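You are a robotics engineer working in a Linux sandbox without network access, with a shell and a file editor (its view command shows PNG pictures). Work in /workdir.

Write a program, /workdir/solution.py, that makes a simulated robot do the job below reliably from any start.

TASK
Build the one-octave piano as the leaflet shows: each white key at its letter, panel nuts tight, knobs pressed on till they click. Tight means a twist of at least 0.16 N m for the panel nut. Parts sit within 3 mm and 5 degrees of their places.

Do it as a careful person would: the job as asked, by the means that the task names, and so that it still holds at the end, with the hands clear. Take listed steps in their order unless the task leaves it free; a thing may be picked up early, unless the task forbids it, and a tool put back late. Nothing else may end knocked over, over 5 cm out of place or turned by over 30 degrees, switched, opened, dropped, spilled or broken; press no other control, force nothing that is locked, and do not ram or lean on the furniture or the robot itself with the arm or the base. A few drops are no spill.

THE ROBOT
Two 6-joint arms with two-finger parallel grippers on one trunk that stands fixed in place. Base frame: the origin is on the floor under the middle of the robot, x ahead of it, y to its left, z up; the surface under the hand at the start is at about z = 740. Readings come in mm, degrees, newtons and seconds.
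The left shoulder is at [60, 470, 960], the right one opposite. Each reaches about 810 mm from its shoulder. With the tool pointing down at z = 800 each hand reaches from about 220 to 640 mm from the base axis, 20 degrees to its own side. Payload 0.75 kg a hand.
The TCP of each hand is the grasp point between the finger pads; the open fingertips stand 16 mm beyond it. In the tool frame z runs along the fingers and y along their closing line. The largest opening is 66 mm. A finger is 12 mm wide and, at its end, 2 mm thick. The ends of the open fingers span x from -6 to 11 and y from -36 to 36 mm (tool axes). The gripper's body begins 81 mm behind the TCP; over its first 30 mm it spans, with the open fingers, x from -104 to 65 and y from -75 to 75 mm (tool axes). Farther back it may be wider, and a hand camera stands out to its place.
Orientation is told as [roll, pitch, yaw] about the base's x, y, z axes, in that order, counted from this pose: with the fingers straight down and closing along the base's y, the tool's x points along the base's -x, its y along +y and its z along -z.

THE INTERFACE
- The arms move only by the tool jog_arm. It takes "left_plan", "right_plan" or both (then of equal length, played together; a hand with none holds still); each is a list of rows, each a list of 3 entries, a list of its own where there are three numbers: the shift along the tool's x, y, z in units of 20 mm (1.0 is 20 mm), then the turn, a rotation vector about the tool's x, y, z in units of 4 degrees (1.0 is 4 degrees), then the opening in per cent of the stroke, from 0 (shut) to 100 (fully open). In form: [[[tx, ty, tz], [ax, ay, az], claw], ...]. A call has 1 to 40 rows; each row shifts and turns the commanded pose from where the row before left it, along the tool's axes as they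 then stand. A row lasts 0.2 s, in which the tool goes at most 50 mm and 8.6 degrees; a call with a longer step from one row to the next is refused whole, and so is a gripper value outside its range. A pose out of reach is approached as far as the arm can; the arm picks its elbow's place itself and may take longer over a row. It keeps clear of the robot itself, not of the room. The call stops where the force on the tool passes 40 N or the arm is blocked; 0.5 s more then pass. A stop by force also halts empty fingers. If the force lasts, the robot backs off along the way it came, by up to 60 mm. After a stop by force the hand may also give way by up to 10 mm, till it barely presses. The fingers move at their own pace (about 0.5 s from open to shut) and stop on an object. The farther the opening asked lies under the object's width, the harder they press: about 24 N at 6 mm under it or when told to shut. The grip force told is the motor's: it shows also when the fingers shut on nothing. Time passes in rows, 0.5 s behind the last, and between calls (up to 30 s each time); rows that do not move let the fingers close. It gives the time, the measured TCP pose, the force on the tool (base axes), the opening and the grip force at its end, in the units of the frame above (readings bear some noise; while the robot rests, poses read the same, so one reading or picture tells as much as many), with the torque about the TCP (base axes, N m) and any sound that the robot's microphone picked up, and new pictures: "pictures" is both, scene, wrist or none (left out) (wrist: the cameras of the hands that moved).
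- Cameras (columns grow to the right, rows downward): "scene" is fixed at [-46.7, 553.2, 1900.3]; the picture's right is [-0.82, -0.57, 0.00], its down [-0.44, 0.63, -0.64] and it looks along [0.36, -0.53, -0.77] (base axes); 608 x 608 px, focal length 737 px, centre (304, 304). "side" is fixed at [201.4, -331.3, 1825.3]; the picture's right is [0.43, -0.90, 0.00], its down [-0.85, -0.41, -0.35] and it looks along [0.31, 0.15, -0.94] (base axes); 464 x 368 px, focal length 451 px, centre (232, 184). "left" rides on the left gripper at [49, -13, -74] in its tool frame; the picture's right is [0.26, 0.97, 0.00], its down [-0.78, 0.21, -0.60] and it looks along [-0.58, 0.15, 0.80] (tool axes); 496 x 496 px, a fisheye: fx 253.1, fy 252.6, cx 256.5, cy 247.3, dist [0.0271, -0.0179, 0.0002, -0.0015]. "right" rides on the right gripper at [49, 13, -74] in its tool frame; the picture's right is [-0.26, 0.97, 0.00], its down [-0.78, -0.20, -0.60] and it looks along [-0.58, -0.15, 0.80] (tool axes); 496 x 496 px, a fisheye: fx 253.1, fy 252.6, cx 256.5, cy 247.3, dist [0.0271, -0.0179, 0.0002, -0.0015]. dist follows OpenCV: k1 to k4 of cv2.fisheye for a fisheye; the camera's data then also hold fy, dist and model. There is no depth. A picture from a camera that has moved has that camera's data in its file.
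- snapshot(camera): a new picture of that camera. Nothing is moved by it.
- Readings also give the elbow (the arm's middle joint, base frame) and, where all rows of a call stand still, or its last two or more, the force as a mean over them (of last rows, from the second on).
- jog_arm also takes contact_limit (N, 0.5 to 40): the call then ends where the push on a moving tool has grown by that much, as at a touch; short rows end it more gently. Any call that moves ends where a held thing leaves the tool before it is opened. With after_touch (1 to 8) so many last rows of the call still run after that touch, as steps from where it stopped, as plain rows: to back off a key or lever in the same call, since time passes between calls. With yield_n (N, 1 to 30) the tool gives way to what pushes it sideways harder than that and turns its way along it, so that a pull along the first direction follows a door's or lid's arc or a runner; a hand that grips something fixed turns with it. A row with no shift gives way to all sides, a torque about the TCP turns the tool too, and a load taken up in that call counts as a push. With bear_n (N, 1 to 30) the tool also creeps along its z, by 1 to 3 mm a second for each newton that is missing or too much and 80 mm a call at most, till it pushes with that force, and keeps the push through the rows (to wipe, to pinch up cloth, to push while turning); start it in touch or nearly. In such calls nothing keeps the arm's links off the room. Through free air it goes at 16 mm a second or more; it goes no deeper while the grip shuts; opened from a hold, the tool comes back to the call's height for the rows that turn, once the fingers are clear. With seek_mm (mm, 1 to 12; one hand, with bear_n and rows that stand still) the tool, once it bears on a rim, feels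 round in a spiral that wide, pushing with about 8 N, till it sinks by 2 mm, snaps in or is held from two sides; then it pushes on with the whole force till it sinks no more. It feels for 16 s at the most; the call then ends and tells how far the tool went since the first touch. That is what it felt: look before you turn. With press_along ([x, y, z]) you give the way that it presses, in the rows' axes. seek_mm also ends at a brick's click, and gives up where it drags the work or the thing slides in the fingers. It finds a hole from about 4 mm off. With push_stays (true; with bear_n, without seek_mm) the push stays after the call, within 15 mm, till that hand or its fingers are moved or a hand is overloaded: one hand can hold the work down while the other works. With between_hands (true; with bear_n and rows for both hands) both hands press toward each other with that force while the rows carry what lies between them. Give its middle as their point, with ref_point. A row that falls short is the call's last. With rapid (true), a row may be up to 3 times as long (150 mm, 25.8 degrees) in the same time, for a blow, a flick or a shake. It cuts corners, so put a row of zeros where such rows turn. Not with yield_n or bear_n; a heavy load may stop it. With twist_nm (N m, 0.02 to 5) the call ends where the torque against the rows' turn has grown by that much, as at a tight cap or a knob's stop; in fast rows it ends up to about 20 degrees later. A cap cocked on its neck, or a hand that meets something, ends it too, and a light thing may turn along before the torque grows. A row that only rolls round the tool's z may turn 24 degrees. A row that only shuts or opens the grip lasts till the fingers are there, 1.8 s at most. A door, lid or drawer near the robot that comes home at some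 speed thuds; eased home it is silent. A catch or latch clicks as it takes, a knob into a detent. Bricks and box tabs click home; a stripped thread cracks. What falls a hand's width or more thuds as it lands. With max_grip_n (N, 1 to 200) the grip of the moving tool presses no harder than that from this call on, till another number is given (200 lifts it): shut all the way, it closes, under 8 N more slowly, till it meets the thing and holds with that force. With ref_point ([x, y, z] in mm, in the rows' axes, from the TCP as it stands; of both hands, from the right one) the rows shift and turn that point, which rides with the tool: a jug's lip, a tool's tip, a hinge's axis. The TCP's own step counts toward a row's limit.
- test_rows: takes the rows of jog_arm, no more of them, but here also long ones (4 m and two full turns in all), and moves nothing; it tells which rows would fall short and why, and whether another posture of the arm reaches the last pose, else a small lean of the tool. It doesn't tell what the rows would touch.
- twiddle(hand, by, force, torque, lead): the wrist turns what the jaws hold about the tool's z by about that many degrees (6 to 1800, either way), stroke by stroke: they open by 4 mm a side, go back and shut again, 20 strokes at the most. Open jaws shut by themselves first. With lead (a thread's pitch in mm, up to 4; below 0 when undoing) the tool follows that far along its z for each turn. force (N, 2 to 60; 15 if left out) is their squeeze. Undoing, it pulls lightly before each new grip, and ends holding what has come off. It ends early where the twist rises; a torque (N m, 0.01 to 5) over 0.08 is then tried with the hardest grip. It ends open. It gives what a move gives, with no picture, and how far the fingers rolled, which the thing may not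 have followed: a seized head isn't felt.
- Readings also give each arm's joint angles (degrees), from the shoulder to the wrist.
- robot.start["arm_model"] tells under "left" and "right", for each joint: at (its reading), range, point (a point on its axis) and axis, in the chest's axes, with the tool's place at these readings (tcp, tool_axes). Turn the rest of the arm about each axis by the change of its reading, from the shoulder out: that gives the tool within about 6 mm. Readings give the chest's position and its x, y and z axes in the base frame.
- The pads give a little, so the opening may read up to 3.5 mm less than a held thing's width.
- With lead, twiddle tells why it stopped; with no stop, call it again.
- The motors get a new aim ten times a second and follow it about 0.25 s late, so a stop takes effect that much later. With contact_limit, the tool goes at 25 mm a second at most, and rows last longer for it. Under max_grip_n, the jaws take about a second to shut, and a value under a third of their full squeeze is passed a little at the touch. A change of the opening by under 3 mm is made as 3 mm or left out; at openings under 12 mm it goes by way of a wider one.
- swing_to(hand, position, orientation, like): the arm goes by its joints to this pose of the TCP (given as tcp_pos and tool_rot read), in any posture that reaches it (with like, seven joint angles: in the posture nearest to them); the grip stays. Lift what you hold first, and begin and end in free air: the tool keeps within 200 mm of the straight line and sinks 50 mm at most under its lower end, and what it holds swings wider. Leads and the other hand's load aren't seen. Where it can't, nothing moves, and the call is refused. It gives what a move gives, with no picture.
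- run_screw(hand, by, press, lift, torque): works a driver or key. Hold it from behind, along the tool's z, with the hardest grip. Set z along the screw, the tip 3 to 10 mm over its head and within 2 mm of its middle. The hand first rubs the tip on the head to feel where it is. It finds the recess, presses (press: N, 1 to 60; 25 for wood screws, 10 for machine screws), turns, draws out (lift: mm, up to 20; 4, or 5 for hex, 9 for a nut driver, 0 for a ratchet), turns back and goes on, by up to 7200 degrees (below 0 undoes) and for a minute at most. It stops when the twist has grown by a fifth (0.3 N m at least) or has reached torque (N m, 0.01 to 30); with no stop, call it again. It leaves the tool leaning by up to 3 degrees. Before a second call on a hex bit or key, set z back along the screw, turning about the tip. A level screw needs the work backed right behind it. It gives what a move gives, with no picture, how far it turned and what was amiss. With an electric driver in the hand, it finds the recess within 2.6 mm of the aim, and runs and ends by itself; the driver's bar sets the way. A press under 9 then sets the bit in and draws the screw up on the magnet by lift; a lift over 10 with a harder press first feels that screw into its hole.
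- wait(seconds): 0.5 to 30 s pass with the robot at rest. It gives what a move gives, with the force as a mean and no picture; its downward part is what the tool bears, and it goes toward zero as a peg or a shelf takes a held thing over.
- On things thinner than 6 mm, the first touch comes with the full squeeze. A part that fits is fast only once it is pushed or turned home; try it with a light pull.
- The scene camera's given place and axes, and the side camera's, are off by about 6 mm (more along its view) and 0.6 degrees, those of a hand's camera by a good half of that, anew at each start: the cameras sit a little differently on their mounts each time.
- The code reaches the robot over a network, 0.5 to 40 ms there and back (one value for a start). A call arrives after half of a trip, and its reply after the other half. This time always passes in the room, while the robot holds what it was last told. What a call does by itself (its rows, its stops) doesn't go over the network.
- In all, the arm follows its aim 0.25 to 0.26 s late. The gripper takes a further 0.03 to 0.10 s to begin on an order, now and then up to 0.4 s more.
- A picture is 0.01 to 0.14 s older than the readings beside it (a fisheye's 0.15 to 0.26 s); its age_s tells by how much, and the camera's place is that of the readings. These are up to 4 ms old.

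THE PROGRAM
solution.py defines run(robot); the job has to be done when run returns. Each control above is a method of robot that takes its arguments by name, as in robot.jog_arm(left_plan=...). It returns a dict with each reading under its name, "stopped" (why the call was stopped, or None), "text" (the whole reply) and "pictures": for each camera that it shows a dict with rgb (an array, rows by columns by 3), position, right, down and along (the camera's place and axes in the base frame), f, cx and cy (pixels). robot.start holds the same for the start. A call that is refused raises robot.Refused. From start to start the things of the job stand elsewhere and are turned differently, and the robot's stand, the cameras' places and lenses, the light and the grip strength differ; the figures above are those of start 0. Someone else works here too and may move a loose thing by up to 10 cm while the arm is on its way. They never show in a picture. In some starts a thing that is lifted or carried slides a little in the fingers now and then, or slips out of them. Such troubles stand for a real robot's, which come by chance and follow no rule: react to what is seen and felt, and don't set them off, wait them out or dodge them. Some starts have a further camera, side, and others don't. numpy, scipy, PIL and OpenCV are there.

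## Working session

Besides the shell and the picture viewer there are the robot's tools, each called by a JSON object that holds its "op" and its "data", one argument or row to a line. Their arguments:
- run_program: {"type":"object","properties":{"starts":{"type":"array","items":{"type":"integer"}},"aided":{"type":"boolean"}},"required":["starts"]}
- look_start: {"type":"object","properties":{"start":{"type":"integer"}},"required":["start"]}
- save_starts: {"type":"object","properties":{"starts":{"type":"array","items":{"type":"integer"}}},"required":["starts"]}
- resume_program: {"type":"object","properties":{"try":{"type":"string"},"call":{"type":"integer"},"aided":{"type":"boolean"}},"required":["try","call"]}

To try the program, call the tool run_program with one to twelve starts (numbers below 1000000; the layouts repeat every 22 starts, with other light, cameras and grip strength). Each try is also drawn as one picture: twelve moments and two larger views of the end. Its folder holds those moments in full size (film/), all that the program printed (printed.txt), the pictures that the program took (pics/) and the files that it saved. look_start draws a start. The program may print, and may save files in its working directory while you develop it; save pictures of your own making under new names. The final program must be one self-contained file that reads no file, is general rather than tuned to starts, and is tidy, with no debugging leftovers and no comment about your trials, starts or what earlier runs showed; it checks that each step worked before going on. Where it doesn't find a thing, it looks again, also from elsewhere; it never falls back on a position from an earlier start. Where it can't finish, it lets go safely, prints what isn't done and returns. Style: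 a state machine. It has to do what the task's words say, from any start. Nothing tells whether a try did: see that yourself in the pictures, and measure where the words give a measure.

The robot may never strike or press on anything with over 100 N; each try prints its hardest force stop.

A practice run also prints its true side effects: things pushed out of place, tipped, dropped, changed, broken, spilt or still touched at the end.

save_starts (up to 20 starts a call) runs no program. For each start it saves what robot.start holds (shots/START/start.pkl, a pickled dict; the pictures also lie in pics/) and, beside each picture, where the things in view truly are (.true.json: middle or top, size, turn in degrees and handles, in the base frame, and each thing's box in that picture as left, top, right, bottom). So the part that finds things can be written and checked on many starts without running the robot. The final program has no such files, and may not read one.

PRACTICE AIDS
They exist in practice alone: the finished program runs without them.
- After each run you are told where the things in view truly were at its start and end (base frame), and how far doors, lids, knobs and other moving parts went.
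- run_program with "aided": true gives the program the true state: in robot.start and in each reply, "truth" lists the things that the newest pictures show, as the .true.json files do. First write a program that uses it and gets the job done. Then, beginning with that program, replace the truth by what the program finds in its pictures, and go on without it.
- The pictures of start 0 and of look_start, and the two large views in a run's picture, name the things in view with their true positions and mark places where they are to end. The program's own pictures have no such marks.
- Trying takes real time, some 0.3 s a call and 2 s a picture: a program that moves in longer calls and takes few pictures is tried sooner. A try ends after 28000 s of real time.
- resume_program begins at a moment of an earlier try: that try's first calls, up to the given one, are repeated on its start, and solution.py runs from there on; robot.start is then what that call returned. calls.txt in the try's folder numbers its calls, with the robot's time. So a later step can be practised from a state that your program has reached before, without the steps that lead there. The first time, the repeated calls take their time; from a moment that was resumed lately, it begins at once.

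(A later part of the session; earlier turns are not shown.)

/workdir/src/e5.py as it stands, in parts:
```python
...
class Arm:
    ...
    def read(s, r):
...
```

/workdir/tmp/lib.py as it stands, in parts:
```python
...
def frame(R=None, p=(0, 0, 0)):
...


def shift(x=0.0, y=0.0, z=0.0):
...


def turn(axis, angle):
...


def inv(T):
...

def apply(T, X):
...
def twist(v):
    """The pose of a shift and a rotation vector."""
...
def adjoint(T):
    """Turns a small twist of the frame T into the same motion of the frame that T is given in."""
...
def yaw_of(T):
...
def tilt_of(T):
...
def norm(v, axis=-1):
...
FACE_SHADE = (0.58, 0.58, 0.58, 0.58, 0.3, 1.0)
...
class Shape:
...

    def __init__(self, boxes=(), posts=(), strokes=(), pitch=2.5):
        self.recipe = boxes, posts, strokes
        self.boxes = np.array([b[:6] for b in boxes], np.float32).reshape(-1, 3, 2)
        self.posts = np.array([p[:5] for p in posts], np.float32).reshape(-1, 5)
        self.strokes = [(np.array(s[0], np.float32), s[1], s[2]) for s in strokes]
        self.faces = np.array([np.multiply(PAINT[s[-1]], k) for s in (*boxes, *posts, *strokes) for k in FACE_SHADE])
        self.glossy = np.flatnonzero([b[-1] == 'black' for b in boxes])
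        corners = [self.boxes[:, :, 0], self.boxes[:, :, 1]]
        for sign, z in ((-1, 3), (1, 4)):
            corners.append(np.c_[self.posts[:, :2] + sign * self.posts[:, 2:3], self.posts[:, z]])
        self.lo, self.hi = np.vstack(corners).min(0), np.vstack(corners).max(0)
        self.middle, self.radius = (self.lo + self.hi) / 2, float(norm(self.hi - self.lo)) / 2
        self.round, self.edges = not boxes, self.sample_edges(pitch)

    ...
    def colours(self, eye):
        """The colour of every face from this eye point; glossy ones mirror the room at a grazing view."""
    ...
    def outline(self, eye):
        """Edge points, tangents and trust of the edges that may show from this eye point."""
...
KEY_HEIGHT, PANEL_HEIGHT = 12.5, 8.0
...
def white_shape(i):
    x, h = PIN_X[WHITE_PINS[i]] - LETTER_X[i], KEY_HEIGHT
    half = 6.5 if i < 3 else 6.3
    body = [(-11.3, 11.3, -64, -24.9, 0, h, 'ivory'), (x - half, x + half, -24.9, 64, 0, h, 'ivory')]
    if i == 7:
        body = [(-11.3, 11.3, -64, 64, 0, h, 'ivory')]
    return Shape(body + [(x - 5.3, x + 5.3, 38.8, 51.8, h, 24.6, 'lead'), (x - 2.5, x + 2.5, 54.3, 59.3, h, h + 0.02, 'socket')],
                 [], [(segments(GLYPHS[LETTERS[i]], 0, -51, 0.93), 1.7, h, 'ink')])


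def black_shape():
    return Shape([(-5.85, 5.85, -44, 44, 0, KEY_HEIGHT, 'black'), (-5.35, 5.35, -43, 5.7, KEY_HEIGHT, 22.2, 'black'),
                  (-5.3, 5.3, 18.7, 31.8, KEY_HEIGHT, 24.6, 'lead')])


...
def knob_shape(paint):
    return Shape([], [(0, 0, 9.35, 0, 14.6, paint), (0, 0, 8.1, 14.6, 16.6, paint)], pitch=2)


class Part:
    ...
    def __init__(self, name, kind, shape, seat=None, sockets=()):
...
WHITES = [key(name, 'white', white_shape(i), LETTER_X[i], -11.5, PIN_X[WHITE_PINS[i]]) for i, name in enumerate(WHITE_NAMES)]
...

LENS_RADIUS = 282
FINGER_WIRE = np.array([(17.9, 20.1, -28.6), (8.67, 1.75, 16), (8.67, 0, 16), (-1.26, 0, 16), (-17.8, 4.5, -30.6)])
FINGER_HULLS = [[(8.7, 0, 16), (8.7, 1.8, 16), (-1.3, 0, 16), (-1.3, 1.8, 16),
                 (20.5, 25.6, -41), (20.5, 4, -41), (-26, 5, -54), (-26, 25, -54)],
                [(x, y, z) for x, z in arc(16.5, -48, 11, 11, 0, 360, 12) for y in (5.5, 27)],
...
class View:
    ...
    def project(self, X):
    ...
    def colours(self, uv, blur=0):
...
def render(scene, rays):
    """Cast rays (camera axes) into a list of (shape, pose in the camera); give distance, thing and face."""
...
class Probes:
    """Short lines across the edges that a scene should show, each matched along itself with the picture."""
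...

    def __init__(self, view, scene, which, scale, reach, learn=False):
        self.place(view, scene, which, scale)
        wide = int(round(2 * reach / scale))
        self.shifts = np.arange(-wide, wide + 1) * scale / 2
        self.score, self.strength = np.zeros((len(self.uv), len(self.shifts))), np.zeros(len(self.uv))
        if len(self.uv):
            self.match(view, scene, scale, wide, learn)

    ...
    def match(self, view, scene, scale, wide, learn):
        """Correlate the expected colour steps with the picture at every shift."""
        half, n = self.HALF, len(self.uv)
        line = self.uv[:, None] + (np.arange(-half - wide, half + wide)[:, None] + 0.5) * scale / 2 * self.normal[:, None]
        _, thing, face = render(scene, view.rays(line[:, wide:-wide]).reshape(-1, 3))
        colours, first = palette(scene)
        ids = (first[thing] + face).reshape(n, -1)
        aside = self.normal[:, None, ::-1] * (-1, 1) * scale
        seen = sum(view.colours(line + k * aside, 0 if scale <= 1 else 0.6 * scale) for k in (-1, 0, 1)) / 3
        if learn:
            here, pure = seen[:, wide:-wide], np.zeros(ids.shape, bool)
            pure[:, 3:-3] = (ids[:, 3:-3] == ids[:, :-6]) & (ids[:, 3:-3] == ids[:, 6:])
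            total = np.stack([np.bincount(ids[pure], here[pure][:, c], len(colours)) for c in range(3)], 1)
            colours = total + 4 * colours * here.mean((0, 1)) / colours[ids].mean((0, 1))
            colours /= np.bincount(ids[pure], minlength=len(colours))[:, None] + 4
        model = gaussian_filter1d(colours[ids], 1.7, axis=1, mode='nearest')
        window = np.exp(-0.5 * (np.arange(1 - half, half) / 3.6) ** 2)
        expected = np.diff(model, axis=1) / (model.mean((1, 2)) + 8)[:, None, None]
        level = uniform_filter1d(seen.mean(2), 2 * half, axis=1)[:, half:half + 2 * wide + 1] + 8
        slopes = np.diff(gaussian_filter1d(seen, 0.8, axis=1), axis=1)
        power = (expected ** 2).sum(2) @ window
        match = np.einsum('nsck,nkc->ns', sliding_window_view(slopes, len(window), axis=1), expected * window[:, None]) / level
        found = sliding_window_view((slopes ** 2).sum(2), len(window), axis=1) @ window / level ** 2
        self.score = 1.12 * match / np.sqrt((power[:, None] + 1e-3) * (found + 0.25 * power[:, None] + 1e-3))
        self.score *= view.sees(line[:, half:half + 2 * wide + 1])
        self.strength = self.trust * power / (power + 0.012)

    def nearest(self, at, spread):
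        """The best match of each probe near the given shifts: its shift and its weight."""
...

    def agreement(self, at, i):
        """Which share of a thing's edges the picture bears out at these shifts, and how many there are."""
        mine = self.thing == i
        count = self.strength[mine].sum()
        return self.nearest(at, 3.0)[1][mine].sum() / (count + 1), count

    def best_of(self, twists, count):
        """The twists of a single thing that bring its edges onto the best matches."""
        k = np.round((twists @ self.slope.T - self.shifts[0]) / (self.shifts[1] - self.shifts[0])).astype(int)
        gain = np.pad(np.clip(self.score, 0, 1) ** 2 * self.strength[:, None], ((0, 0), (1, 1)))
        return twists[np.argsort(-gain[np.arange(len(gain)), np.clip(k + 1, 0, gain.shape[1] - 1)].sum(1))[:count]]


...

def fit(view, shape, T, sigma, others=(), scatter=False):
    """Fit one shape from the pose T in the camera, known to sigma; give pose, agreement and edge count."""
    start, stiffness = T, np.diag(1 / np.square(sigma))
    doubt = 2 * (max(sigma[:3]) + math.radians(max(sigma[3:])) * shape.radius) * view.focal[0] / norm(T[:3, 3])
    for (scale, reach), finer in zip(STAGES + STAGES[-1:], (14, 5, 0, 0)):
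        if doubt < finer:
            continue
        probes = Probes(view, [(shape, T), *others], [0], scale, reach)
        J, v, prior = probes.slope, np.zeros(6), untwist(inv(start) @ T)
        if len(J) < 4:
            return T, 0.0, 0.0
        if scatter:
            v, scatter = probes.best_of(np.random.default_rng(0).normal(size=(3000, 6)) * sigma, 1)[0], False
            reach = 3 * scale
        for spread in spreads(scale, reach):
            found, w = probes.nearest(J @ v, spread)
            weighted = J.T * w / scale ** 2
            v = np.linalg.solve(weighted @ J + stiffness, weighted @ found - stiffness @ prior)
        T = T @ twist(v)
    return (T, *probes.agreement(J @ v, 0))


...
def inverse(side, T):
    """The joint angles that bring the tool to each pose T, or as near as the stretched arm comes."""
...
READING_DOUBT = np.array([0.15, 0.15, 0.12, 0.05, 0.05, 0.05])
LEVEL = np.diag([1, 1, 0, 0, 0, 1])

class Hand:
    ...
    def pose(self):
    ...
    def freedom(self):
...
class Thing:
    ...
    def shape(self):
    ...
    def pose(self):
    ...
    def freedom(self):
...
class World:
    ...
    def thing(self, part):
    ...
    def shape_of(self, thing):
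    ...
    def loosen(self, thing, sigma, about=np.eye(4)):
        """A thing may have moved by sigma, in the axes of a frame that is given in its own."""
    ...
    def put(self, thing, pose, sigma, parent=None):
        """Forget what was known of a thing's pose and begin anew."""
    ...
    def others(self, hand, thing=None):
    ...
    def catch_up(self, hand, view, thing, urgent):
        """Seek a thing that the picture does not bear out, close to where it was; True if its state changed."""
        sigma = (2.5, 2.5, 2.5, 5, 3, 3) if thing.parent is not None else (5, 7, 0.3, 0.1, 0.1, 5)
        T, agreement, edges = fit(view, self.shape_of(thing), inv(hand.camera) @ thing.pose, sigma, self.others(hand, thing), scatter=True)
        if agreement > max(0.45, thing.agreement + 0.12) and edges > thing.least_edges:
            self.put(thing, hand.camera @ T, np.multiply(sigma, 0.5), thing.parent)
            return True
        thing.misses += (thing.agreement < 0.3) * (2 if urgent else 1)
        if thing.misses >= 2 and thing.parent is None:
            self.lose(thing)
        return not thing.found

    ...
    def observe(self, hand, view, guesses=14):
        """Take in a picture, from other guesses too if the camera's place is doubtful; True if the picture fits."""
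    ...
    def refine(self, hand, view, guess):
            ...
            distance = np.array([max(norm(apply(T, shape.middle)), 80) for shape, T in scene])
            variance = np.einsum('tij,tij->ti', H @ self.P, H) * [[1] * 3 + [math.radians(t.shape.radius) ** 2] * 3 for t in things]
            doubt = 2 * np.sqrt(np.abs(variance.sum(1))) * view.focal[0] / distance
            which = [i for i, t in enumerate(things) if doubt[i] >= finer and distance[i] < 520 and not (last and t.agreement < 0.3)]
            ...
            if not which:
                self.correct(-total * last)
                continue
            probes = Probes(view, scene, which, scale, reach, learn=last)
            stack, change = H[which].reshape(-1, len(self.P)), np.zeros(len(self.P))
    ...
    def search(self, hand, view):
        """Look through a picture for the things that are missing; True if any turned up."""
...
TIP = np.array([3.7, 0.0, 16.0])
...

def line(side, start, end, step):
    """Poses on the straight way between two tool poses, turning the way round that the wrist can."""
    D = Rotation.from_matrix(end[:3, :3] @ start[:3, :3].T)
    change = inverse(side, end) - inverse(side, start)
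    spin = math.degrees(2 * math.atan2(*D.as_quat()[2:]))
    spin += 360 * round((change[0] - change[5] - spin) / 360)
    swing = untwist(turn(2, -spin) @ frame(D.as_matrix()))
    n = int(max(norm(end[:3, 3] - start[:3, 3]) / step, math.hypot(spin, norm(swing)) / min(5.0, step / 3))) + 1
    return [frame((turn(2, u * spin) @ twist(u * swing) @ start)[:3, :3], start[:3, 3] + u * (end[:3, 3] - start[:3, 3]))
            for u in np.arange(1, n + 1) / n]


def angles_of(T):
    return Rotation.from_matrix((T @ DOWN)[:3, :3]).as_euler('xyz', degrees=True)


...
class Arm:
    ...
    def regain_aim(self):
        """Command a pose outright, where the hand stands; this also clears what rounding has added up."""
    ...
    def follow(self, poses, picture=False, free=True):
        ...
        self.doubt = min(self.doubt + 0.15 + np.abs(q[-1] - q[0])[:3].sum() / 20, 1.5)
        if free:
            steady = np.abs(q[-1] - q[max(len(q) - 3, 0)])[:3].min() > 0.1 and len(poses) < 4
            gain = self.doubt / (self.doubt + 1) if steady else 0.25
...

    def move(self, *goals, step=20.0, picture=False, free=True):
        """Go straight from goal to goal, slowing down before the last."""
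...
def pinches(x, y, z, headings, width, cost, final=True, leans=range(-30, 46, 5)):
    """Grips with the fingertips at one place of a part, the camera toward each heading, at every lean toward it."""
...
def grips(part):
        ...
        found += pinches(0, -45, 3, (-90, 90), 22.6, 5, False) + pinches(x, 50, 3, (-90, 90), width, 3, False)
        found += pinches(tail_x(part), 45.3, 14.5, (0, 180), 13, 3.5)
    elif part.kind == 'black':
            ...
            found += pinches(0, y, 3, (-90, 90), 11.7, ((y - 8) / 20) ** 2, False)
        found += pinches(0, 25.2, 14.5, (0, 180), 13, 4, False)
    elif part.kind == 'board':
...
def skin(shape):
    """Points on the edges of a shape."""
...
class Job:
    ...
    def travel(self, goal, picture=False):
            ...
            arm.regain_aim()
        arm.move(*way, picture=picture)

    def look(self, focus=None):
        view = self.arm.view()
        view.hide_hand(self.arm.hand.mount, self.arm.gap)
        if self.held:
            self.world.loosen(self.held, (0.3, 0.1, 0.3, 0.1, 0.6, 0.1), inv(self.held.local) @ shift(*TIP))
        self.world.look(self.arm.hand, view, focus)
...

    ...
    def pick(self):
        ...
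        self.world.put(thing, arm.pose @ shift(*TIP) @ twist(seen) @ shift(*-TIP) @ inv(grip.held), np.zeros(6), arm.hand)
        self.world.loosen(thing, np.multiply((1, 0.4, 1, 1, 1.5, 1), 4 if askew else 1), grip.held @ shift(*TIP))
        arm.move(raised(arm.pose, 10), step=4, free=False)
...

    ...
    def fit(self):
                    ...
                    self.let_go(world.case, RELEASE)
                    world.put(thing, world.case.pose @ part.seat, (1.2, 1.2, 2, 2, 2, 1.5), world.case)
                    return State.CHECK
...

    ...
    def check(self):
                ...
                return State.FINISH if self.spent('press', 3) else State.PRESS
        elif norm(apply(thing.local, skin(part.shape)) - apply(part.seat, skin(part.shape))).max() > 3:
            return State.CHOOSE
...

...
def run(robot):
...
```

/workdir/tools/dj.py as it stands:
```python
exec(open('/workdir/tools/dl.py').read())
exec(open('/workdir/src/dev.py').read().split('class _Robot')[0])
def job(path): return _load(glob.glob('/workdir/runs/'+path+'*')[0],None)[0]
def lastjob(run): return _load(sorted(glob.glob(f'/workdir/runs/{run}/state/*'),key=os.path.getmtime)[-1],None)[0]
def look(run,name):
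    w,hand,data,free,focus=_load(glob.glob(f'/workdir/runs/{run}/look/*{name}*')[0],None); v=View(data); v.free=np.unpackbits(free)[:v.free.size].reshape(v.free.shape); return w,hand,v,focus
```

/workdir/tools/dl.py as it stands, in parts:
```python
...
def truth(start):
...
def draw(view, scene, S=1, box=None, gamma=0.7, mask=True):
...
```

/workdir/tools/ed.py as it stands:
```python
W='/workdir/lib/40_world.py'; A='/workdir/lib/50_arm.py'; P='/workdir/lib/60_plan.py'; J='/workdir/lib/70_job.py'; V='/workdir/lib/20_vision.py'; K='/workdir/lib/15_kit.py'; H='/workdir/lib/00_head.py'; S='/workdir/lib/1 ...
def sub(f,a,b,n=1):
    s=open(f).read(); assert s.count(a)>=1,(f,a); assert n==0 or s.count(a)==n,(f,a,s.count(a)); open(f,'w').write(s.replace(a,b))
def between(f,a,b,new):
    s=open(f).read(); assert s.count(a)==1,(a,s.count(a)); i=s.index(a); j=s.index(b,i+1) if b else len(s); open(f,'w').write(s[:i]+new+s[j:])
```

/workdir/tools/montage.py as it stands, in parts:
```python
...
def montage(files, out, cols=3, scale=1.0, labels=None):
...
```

```bash
cd /workdir; python - <<'E'
exec(open('/workdir/tools/ed.py').read())
# shapes
sub(K,"(x - half, x + half, -24.9, 64, 0, h, 'ivory')]","(x - half, x + half, -24.9, 64.4, 0, h, 'ivory')]")
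sub(K,"(-11.3, 11.3, -64, 64, 0, h, 'ivory')","(-11.3, 11.3, -64, 64.4, 0, h, 'ivory')")
sub(K,"38.8, 51.8, h, 24.6, 'lead')","38.2, 51.2, h, 25.3, 'lead')")
sub(K,"18.7, 31.8, KEY_HEIGHT, 24.6,","18.2, 31.2, KEY_HEIGHT, 25.3,")
sub(P,"45.3, 14.5, (0, 180)","44.7, 14.5, (0, 180)")
sub(P,"pinches(0, 25.2, 14.5","pinches(0, 24.7, 14.5")
# line
between(A,"def line(side","def angles_of",'''def line(side, start, end, step):
    """Poses on the straight way between two tool poses, rolling the way round that the wrist can."""
    lean = Rotation.align_vectors([end[:3, 2]], [start[:3, 2]])[0].as_rotvec(degrees=True)
    change, roll = inverse(side, end) - inverse(side, start), yaw_of(inv(twist(np.r_[0, 0, 0, lean]) @ start) @ end)
    roll += 360 * round((change[5] - change[0] - roll) / 360)
    n = int(max(norm(end[:3, 3] - start[:3, 3]) / step, math.hypot(roll, norm(lean)) / min(5.0, step / 3))) + 1
    return [frame((twist(np.r_[0, 0, 0, u * lean]) @ start @ turn(2, u * roll))[:3, :3], start[:3, 3] + u * (end[:3, 3] - start[:3, 3]))
            for u in np.arange(1, n + 1) / n]


''')
sub(A,"""        if free:
            steady""","""        self.aim_known &= bool(q[:, 2].min() > 18 and not (free and np.abs(q[-1] - self.hand.q).max() > 2.2))
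        if free:
            steady""")
sub(J,"""        arm.move(*way, picture=picture)

""","""        arm.move(*way, picture=picture)
        if not arm.aim_known:
            arm.regain_aim()
            arm.move(goal, picture=picture)

""")
# directional agreement
between(V,"    def agreement(self, at, i):","    def best_of",'''    def agreement(self, at, i):
        """Which share of a thing's edges the picture bears out at these shifts, along and across it, and how many there are."""
        mine = self.thing == i
        good, strength, slope = self.nearest(at, 3.0)[1][mine], self.strength[mine], self.slope[mine, :2] ** 2
        share, facing = good.sum() / (strength.sum() + 1), slope / (slope.sum(1, keepdims=True) + 1e-9)
        return min(share, 1.6 * ((good @ facing + 3 * share) / (strength @ facing + 3)).min()), strength.sum()

''')
sub(V,"def fit(view, shape, T, sigma, others=(), scatter=False):\n    \"\"\"Fit one shape from the pose T in the camera, known to sigma; give pose, agreement and edge count.\"\"\"\n    start, stiffness = T, np.diag(1 / np.square(sigma))",
 "def fit(view, shape, T, sigma, others=(), about=np.eye(4)):\n    \"\"\"Fit one shape from the pose T in the camera, known to sigma in some frame of it; give pose, agreement and edge count.\"\"\"\n    freedom, start, scatter = adjoint(about) * sigma, T, True\n    stiffness = np.linalg.inv(freedom @ freedom.T)")
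sub(V,"normal(size=(3000, 6)) * sigma, 1)","normal(size=(3000, 6)) @ freedom.T, 1)")
sub(W,", scatter=True)",")",0)
between(W,"        sigma = (2.5, 2.5, 2.5, 5, 3, 3)","            return True\n        thing.misses",'''        sigma, about = (5, 7, 0.3, 0.1, 0.1, 5) if thing.parent is None else (2, 2, 4, 5, 3, 2), np.eye(4)
        if thing.parent is hand:
            sigma, about = SLIDING, inv(thing.local) @ shift(*TIP)
        T, agreement, edges = fit(view, self.shape_of(thing), inv(hand.camera) @ thing.pose, sigma, self.others(hand, thing), about)
        if agreement > max(0.5, thing.agreement + 0.15) and edges > thing.least_edges:
            self.put(thing, hand.camera @ T, np.zeros(6), thing.parent)
            self.loosen(thing, np.multiply(sigma, 0.5), about)
''')
sub(W,"LEVEL = np.diag","GRIPPED, SLIDING = np.array([0.8, 0.15, 0.7, 0.35, 1.0, 0.3]), np.array([2.5, 0.25, 2.5, 0.5, 5.0, 0.4])\nLEVEL = np.diag")
sub(J,"self.world.loosen(self.held, (0.3, 0.1, 0.3, 0.1, 0.6, 0.1), inv","self.world.loosen(self.held, 0.1 * SLIDING, inv")
sub(J,"np.multiply((1, 0.4, 1, 1, 1.5, 1), 4 if askew else 1), grip","GRIPPED * (5 if askew else 1), grip")
sub(J,"(1.2, 1.2, 2, 2, 2, 1.5), world.case)","(0.6, 0.6, 0.6, 0.4, 0.6, 0.5), world.case)")
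sub(J,"elif norm(apply(thing.local, skin(part.shape)) - apply(part.seat, skin(part.shape))).max() > 3:","elif norm(off).max() > 2.8 or tilt_of(thing.local) > 4:")
E
grep -n "scatter" lib/*.py
cat > tools/ag.py <<'E'
exec(open('/workdir/tools/dj.py').read())
# agreement of the focus thing by state and kind, with the present code
res={}
for d in sorted(glob.glob(f'/workdir/runs/{sys.argv[1]}_start*')):
    st=None; run=d.split('/')[-1]; n=0
    for l in open(d+'/log.txt'):
        m=re.match(r'\[(\d+) (\d+)s\] (.*)',l)
        if not m: continue
        t=m[3].strip()
        if re.match(r'[A-Z_]{3,} ',t) and not t.startswith('CALL'): st=t.split()[0]
        if t.startswith('look') and st in('PICK','CHECK','FIT','PULL'):
            n+=1
            if n%int(sys.argv[2])==0:
                w,hand,v,f=look(run,t.split()[1])
                if f is not None and f.found:
                    w.observe(hand,v); k='round' if f.shape.round else f.part.kind
                    res.setdefault((st,k),[]).append((f.agreement,f.edges,run[9:]+':'+t.split()[1][:4])); res.setdefault(('any','case'),[]).append((w.case.agreement,w.case.edges,'')) if w.case.edges>150 else 0
            st=None
for k,v in sorted(res.items()):
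    a=np.array([x[0] for x in v]); print(k,len(v),np.percentile(a,(10,50,90)),' '.join('%s=%.2f/%d'%(x[2],x[0],x[1]) for x in sorted(v)[:6] if x[0]<.5))
E
time python tools/ag.py 026 2
```

```text
lib/20_vision.py:213:    freedom, start, scatter = adjoint(about) * sigma, T, True
lib/20_vision.py:223:        if scatter:
lib/20_vision.py:224:            v, scatter = probes.best_of(np.random.default_rng(0).normal(size=(3000, 6)) @ freedom.T, 1)[0], False
('CHECK', 'black') 28 [0.46 0.55 0.7 ] 3:0941=0.38/97 2:0511=0.39/94 7:0429=0.45/98 10:0698=0.46/99 0:0597=0.46/95 2:0800=0.47/95
('CHECK', 'board') 5 [0.62 0.72 0.76] 
('CHECK', 'panel') 3 [0.84 0.85 0.89] 
('CHECK', 'round') 14 [0.54 0.66 0.72] 
('CHECK', 'white') 46 [0.84 0.88 0.91] 
('FIT', 'black') 46 [0.63 0.85 0.9 ] 2:0419=0.45/60
('FIT', 'board') 7 [0.14 0.59 0.65] 15:0047=0.09/155 15:0081=0.17/167 9:0047=0.44/160
('FIT', 'panel') 4 [0.86 0.88 0.89] 
('FIT', 'round') 16 [0.07 0.47 0.7 ] 2:1074=0.03/29 9:0836=0.07/30 4:0893=0.07/31 17:0986=0.30/25 6:1117=0.38/31 2:1117=0.42/33
('FIT', 'white') 43 [0.5  0.72 0.81] 3:0372=0.32/90 3:0324=0.32/88 3:0274=0.34/89 3:0224=0.40/93 10:0216=0.50/106
('PICK', 'black') 68 [0.28 0.66 0.85] 17:0601=0.00/90 3:0745=0.09/89 10:0840=0.09/99 0:0803=0.10/92 0:0663=0.11/93 0:0551=0.11/90
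('PICK', 'board') 12 [0.1  0.34 0.88] 15:0152=0.06/237 15:0173=0.09/228 15:0177=0.11/235 15:0219=0.13/238 15:0134=0.21/232 15:0198=0.32/230
('PICK', 'panel') 3 [0.73 0.78 0.8 ] 
('PICK', 'round') 20 [0.49 0.64 0.77] 6:1132=0.46/45 4:0859=0.46/46 4:0912=0.50/45
('PICK', 'white') 65 [0.76 0.84 0.88] 10:0612=0.09/134 10:0609=0.14/133
('PULL', 'case') 14 [0.61 0.67 0.75] 
('any', 'case') 334 [0.6  0.7  0.79] =0.31/791 =0.45/181 =0.47/216 =0.47/497 =0.49/207 =0.49/452
real	1m26.026s
user	1m25.700s
sys	0m0.208s
```

```bash
cd /workdir; cat > tools/vv.py <<'E'
exec(open('/workdir/tools/dj.py').read())
# vv.py RUNNO start:call ... : crop round the focus thing after observe (O=1) or the full look
R=int(os.environ.get('R',90)); S=float(os.environ.get('S',2)); ims=[]
for a in sys.argv[2:]:
    s,n=a.split(':'); w,hand,v,f=look(f'{sys.argv[1]}_start{s}','%04d_'%int(n))
    c=v.project(apply(inv(hand.camera)@f.pose,f.shape.middle)) if f is not None and f.local is not None else np.array([248,248]); c=np.clip(c,R,496-R)
    w.observe(hand,v) if os.environ.get('O') else w.look(hand,v,f)
    if f is not None: print(a,f.part.name,'%.2f/%d'%(f.agreement,f.edges),f.found)
    ims.append(draw(v,w.others(hand),S,(c[0]-R,c[1]-R,c[0]+R,c[1]+R),mask=False)[:int(2*R*S)-1,:int(2*R*S)-1])
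montage(ims,'/workdir/tmp/a.png',max(1,int(1500//ims[0].shape[1])))
E
O=1 python tools/vv.py 026 2:1074 9:836 4:893 17:986 17:601 3:745 10:840 0:803 10:609 10:612 3:372 9:47
```

```text
2:1074 yellow knob 0.03/29 True
9:836 yellow knob 0.07/30 True
4:893 yellow knob 0.07/31 True
17:986 red knob 0.30/25 True
17:601 black key 2 0.00/90 True
3:745 black key 2 0.09/89 True
10:840 black key 3 0.09/99 True
0:803 black key 2 0.10/92 True
10:609 wide key C 0.14/133 True
10:612 wide key C 0.09/134 True
3:372 key F 0.32/90 True
9:47 contact board 0.44/160 True
```

View /workdir/tmp/a.png

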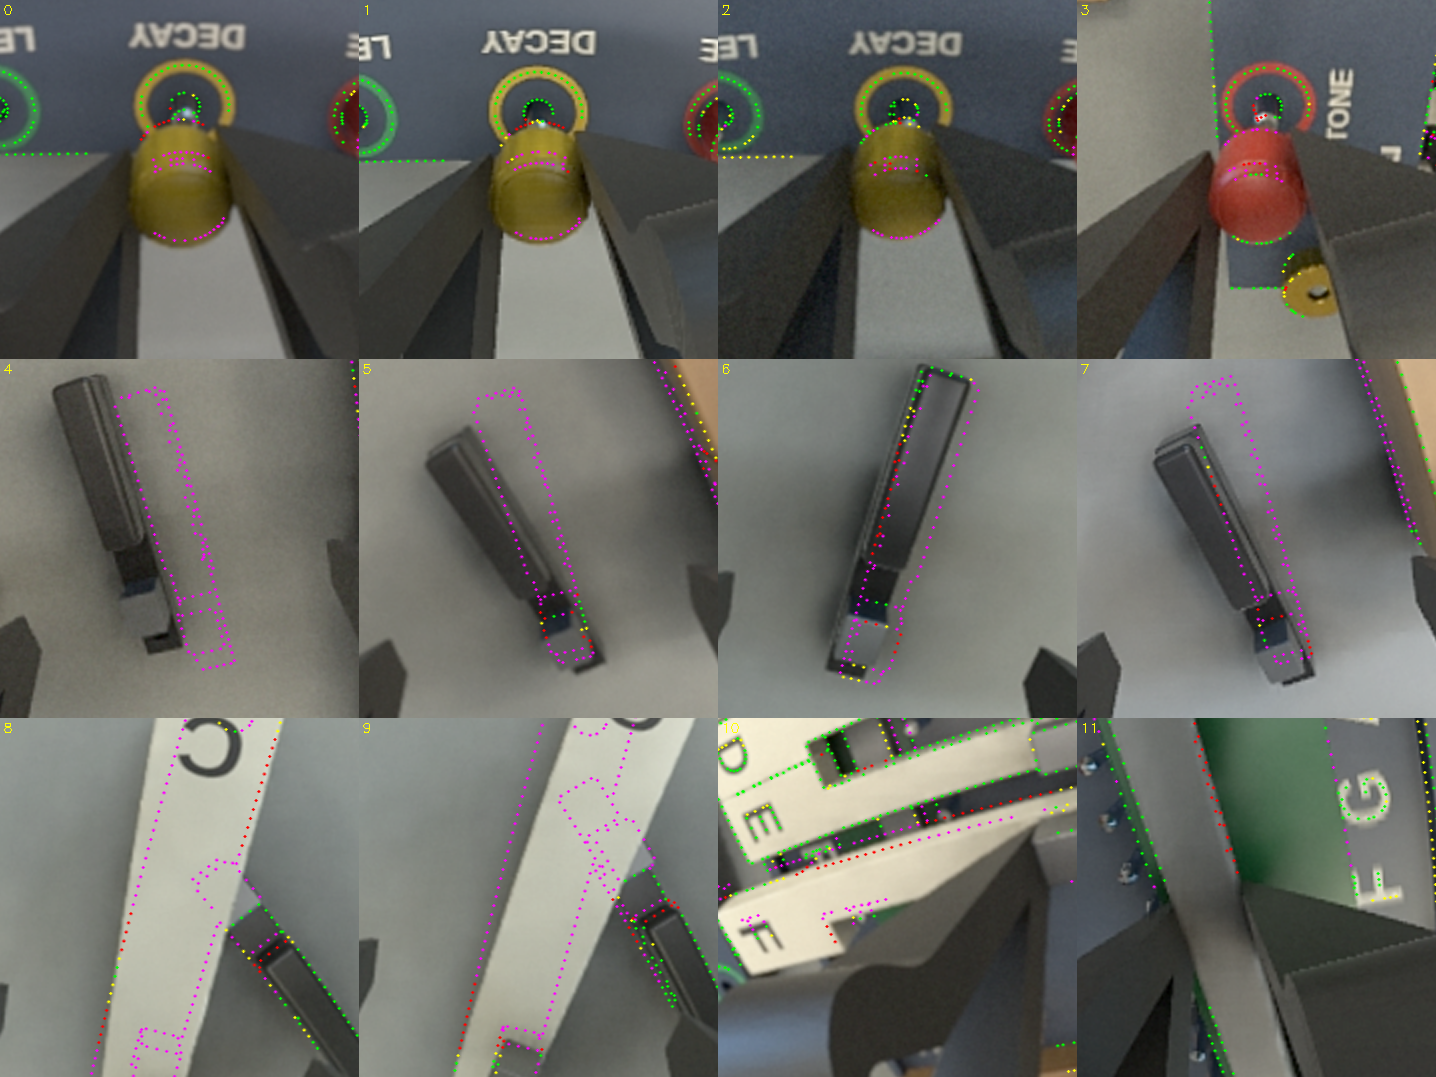

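```bash
cd /workdir; python - <<'E'
exec(open('/workdir/tools/dj.py').read())
print([(t['centre'],t['yaw'],t['tilt']) for t in truth(10) if 'key' in t['name']])
last=''
for p in sorted(glob.glob('/workdir/runs/026_start10/look/*'))[:170]:
    w,hand,v,f=look('026_start10',os.path.basename(p)); t=w.thing(WHITES[7])
    if t.found and t.edges>40: print(os.path.basename(p)[:4],t.pose[:2,3].round(0),round(yaw_of(t.pose)),'%.2f/%d'%(t.agreement,t.edges),end=' | ')
E
echo; python tools/lg.py 026_start10 585 640 | grep -v -E "in hand|^[0-9]+  h" | cut -c1-170
```

```text
[([634.0, -365.0, 752.0], -91.0, 0), ([443.0, 38.0, 752.0], -77.0, 0), ([664.0, 127.0, 752.0], -92.0, 0), ([652.0, -289.0, 752.0], -83.0, 0), ([484.0, -364.0, 752.0], -77.0, 0), ([597.0, 216.0, 752.0], -98.0, 0), ([455.0, -298.0, 752.0], -97.0, 0), ([619.0, 42.0, 752.0], -97.0, 0), ([608.0, 87.0, 752.0], -92.0, 0), ([482.0, 104.0, 752.0], -68.0, 0), ([618.0, -444.0, 752.0], -110.0, 0), ([382.0, 175.0, 752.0], -96.0, 0), ([609.0, -534.0, 752.0], -59.0, 0)]
0030 [620.  48.] -97 0.87/58 | 0031 [621.  48.] -97 0.91/54 | 0032 [621.  48.] -97 0.88/53 | 0033 [621.  47.] -97 0.87/46 | 0034 [622.  47.] -97 0.88/73 | 0040 [622.  47.] -97 0.82/42 | 0125 [622.  46.] -97 0.74/56 | 0127 [622.  46.] -97 0.79/42 | 0154 [621.  46.] -97 0.89/96 | 0169 [622.  45.] -97 0.77/68 | 0519 [623.  46.] -97 0.92/47 | 0599 [414. 184.] 32 0.89/129 | 0609 [414. 183.] 28 0.88/113 | 0611 [416. 204.] 41 0.58/110 | 0612 [410. 199.] 36 0.46/131 | 0618 [413. 205.] 40 0.64/102 | 0625 [364.  77.] 180 0.49/130 | 0634 [365.  75.] 180 0.18/102 | 0642 [ 537. -243.] -76 0.77/123 | 0644 [ 539. -243.] -76 0.61/96 | 0648 [ 538. -240.] -76 0.58/91 | 0654 [ 539. -243.] -77 0.82/89 | 0658 [ 539. -242.] -77 0.88/86 | 0661 [ 539. -242.] -77 0.85/121 | 0671 [ 504.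 -279.] -87 0.77/96 | 0672 [ 503. -278.] -88 0.88/112 | 0685 [ 503. -277.] -88 0.82/73 | 0689 [ 503. -277.] -88 0.83/51 | 0701 [ 504. -278.] -88 0.83/71 | 0714 [ 504. -278.] -88 0.85/108 | 0718 [ 504. -278.] -88 0.82/90 | 0724 [ 504. -278.] -88 0.86/71 | 
586 CHECK key B 
588 look 0588_140 r 0.3s jump 0.3 case 0.78/1111 key B 0.82/146 
588  seated [-0.1 0.3 1.0 0.1 -0.2 0.1] 0.8/146
588 PICK wide key C left tip [0 -45 5.5] lean -30 head 90 span 23 open 35 [390 75.]
591 look 0591_141 l 0.1s jump 0.9 case 0.55/239 wide key C 0.89/129 
595  down [0.3 1.0 0.0]
597 SET_DOWN wide key C 
599 look 0599_142 l 0.1s jump 2.7 case 0.00/0 wide key C 0.88/113 
605 PICK wide key C left tip [0 27 3.4] lean -5 head -90 span 23 open 35 [365 75.]
609 look 0609_143 l 0.7s jump 0.6 case 0.00/0 wide key C 0.00/0 -wide key C poor:black key 4 0.33/91
609 FIND wide key C 
610 look 0610_144 l 0.9s jump 0.8 case 0.63/55 +wide key C 
610 PICK wide key C left tip [0 16 3.9] lean -10 head 90 span 23 open 35 [365 75.]
611 look 0611_145 l 0.3s jump 1.1 case 0.62/37 wide key C 0.46/131 
611 PICK wide key C left tip [0 16 3.9] lean -10 head -90 span 23 open 35 [365 75.]
612 look 0612_146 l 0.6s jump 0.8 case 0.00/0 wide key C 0.00/0 -wide key C poor:black key 4 0.28/91
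612 FIND wide key C 
613 look 0613_147 l 0.7s jump 0.4 case 0.56/28 
616 look 0616_148 l 1.0s jump 0.9 case 0.72/384 
617 look 0617_149 l 1.0s jump 0.6 case 0.25/4 +wide key C 
617 PICK wide key C left tip [0 16 3.9] lean -10 head 90 span 23 open 35 [365 75.]
618 look 0618_150 l 0.4s jump 0.8 case 0.66/31 wide key C 0.49/130 
622  down [-1.2 0.3 0.1]
624 SET_DOWN wide key C 
625 look 0625_151 l 0.1s jump 1.1 case 0.00/0 wide key C 0.18/102 poor:wide key C 0.18/102,black key 4 0.00/33
631 PICK wide key C right tip [-4.7 45.3 15.4] lean -10 head 180 span 13 open 25 
634 look 0634_152 r 0.1s jump 0.2 case 0.52/49 wide key C 0.77/123 poor:black key 4 0.30/92
638  down [-0.1 -0.5 0.5]
640 FIT wide key C 
```

```bash
cd /workdir; cat > tools/ag2.py <<'E'
exec(open('/workdir/tools/dj.py').read())
# ag2.py: agreement by state and kind for variants
items=[]
for d in sorted(glob.glob('/workdir/runs/02[56]_start*')):
    st=None; run=d.split('/')[-1]
    for l in open(d+'/log.txt'):
        m=re.match(r'\[(\d+) (\d+)s\] (.*)',l)
        if not m: continue
        t=m[3].strip()
        if re.match(r'[A-Z_]{3,} ',t) and not t.startswith('CALL'): st=t
        if t.startswith('look') and st and st.split()[0] in('PICK','CHECK','FIT'):
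            k=next((k for k in ('knob','nut','board','panel','black','key') if k in st),None)
            if run!='026_start15': items.append(((st.split()[0],k),run,t.split()[1]))
            st=None
groups={}
for k,run,n in items: groups.setdefault(k,[]).append((run,n))
N=int(sys.argv[2]); groups={k:v[::max(1,len(v)//N)][:N] for k,v in groups.items() if re.search(sys.argv[3],' '.join(k))}
src=open('/workdir/tmp/lib.py').read()
for variant in eval(sys.argv[1]):
    globals().update(variant); out=[]; case=[]
    for k,v in sorted(groups.items()):
        a=[]
        for run,n in v:
            w,hand,view,f=look(run,n)
            if f is None or not f.found: continue
            w.observe(hand,view); a.append(f.agreement)
            if w.case.edges>150: case.append(w.case.agreement)
        out.append('%s.%s %.2f/%.2f'%(k[0][0],k[1],np.percentile(a,15),np.median(a)))
    print(variant,' '.join(out),'case %.2f/%.2f'%(np.percentile(case,15),np.median(case)),flush=True)
E
python - <<'E'
exec(open('/workdir/tools/ed.py').read())
sub(V,"LENS_RADIUS = 282\n","LENS_RADIUS = 282\nHUE = 1.0\nLEARN = 0\n")
sub(V,"""        model = gaussian_filter1d(colours[ids], 1.7""","""        colours, seen = (HUE * c - (HUE - 1) * c.mean(-1, keepdims=True) for c in (colours, seen))
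        model = gaussian_filter1d(colours[ids], 1.7""")
sub(W,"learn=last)","learn=last or (LEARN and scale == 1))")
E
time python tools/ag2.py "[dict(HUE=h,LEARN=l) for h,l in ((1,0),(2,0),(3,0),(2,1))]" 12 .
```

```text
{'HUE': 1, 'LEARN': 0} C.black 0.46/0.51 C.board 0.61/0.72 C.key 0.83/0.87 C.knob 0.51/0.56 C.nut 0.52/0.64 C.panel 0.83/0.87 F.black 0.78/0.82 F.board 0.48/0.62 F.key 0.47/0.71 F.knob 0.04/0.31 F.nut 0.64/0.71 F.panel 0.87/0.89 P.black 0.50/0.78 P.board 0.58/0.85 P.key 0.79/0.85 P.knob 0.48/0.61 P.nut 0.59/0.65 P.panel 0.67/0.72 case 0.60/0.68
{'HUE': 2, 'LEARN': 0} C.black 0.43/0.50 C.board 0.59/0.66 C.key 0.82/0.87 C.knob 0.47/0.53 C.nut 0.54/0.69 C.panel 0.81/0.87 F.black 0.75/0.80 F.board 0.46/0.58 F.key 0.48/0.70 F.knob 0.11/0.23 F.nut 0.61/0.68 F.panel 0.88/0.89 P.black 0.50/0.78 P.board 0.50/0.76 P.key 0.79/0.85 P.knob 0.62/0.67 P.nut 0.72/0.78 P.panel 0.69/0.74 case 0.60/0.68
{'HUE': 3, 'LEARN': 0} C.black 0.41/0.49 C.board 0.52/0.58 C.key 0.81/0.86 C.knob 0.46/0.51 C.nut 0.58/0.75 C.panel 0.79/0.85 F.black 0.75/0.79 F.board 0.45/0.54 F.key 0.47/0.69 F.knob 0.15/0.21 F.nut 0.62/0.71 F.panel 0.87/0.88 P.black 0.50/0.77 P.board 0.40/0.64 P.key 0.79/0.85 P.knob 0.65/0.69 P.nut 0.77/0.81 P.panel 0.71/0.76 case 0.60/0.67
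{'HUE': 2, 'LEARN': 1} C.black 0.53/0.59 C.board 0.76/0.82 C.key 0.84/0.87 C.knob 0.50/0.55 C.nut 0.59/0.73 C.panel 0.90/0.92 F.black 0.80/0.85 F.board 0.60/0.76 F.key 0.56/0.75 F.knob 0.40/0.45 F.nut 0.73/0.79 F.panel 0.91/0.93 P.black 0.62/0.77 P.board 0.59/0.89 P.key 0.82/0.87 P.knob 0.60/0.65 P.nut 0.65/0.75 P.panel 0.79/0.84 case 0.65/0.72
real	3m25.153s
user	3m21.460s
sys	0m0.689s
```

```bash
cd /workdir; cat > tmp/z8.py <<'E'
exec(open('/workdir/tools/dj.py').read())
HUE,LEARN=1.5,1
ims=[]
def crop(run,name,S=4):
    w,hand,v,f=look(run,name); w.observe(hand,v)
    T=inv(hand.camera)@f.pose
    c=v.project(apply(T,(0,0,8)))
    box=(int(c[0]-37),int(c[1]-45),int(c[0]+37),int(c[1]+45))
    b=draw(v,[],S,box,mask=False,gamma=0.6)
    P,_,_=f.shape.outline(inv(T)[:3,3]); X=apply(T,P); far,_,_=render([(f.shape,T)],X/norm(X)[:,None]); X=X[far>norm(X)-1]
    for uv in v.project(X)[::2]: cv2.circle(b,(int((uv[0]+.5-box[0])*S),int((uv[1]+.5-box[1])*S)),1,(255,0,0),-1)
    return b
for want in ('PICK','FIT','CHECK'):
  n=0
  for d in sorted(glob.glob('/workdir/runs/026_start*')):
    st=None; run=d.split('/')[-1]; done=0
    for l in open(d+'/log.txt'):
        m=re.match(r'\[(\d+) (\d+)s\] (.*)',l)
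        if not m: continue
        t=m[3].strip()
        if re.match(r'[A-Z_]{3,} ',t) and not t.startswith('CALL'): st=t
        if t.startswith('look') and st and st.startswith(want+' '+('red','yellow','green')[n%3]) and not done and n<5: ims.append(crop(run,t.split()[1])); done=1; n+=1
montage(ims,'/workdir/tmp/a.png',5)
E
python tmp/z8.py
```

```text
(no output)
```

View /workdir/tmp/a.png

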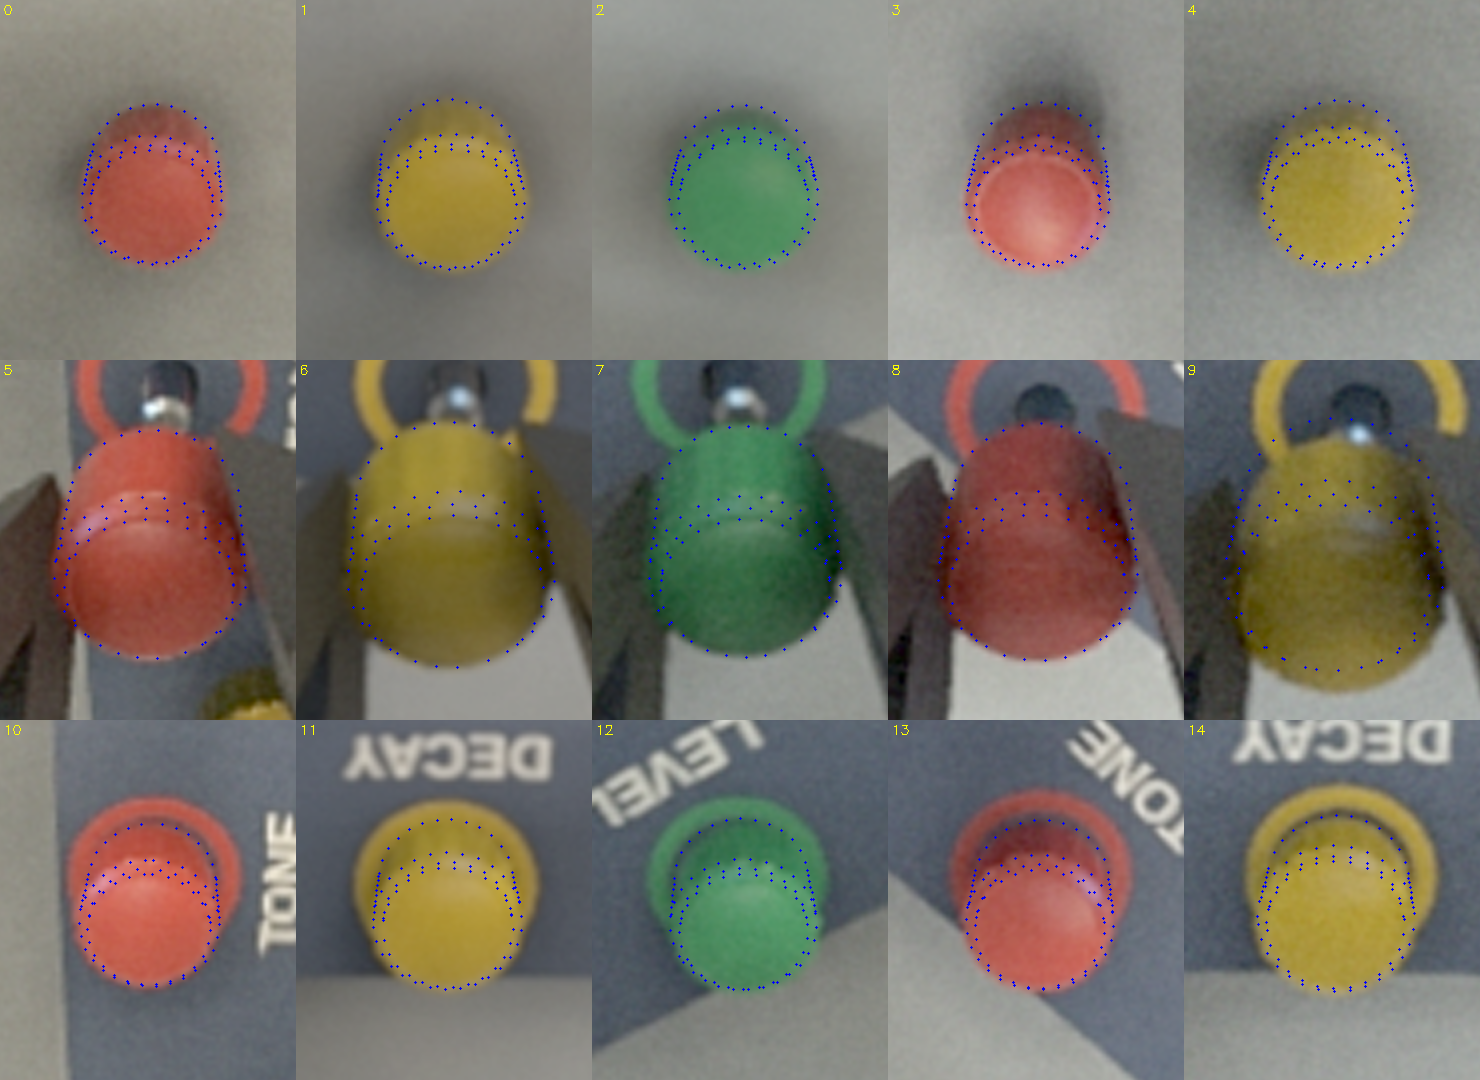

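```bash
cd /workdir; python - <<'E'
exec(open('/workdir/tools/ed.py').read())
sub(S,"def __init__(self, boxes=(), posts=(), strokes=(), pitch=2.5):","def __init__(self, boxes=(), posts=(), strokes=(), pitch=2.5, shade=FACE_SHADE):")
sub(S,"for k in FACE_SHADE])","for k in shade])")
sub(K,"(0, 0, 8.1, 14.6, 16.6, paint)], pitch=2)","(0, 0, 8.1, 14.6, 16.6, paint)], pitch=2, shade=[0.85] * 6)")
sub(V,"LENS_RADIUS = 282\nHUE = 1.0\nLEARN = 0\n","LENS_RADIUS, HUE = 282, 1.7\n")
sub(V,"scale, reach, learn=False):","scale, reach, learn=()):")
sub(V,'"""Correlate the expected colour steps with the picture at every shift."""','"""Correlate the expected colour steps with the picture at every shift; the things to learn take their colours from it."""')
sub(V,"""        if learn:
            here, pure = seen[:, wide:-wide], np.zeros(ids.shape, bool)
            pure[:, 3:-3] = (ids[:, 3:-3] == ids[:, :-6]) & (ids[:, 3:-3] == ids[:, 6:])
""","""        if len(learn):
            here, pure = seen[:, wide:-wide], np.zeros(ids.shape, bool)
            pure[:, 3:-3] = (ids[:, 3:-3] == ids[:, :-6]) & (ids[:, 3:-3] == ids[:, 6:])
            pure &= np.isin(thing, [-1, *learn]).reshape(n, -1)
""")
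sub(W,"            probes = Probes(view, scene, which, scale, reach, learn=last or (LEARN and scale == 1))",
"""            sure = [i for i, t in enumerate(things) if last or (t.parent is hand and scale <= 2)]
            probes = Probes(view, scene, which, scale, reach, sure)""")
E
time python tools/ag2.py "[{}]" 20 .
```

```text
{} C.black 0.45/0.54 C.board 0.59/0.66 C.key 0.87/0.88 C.knob 0.53/0.67 C.nut 0.50/0.67 C.panel 0.81/0.87 F.black 0.59/0.79 F.board 0.59/0.66 F.key 0.59/0.73 F.knob 0.44/0.51 F.nut 0.72/0.79 F.panel 0.90/0.92 P.black 0.47/0.65 P.board 0.74/0.78 P.key 0.80/0.85 P.knob 0.60/0.76 P.nut 0.64/0.77 P.panel 0.69/0.73 case 0.61/0.69
real	1m23.314s
user	1m20.234s
sys	0m0.387s
```

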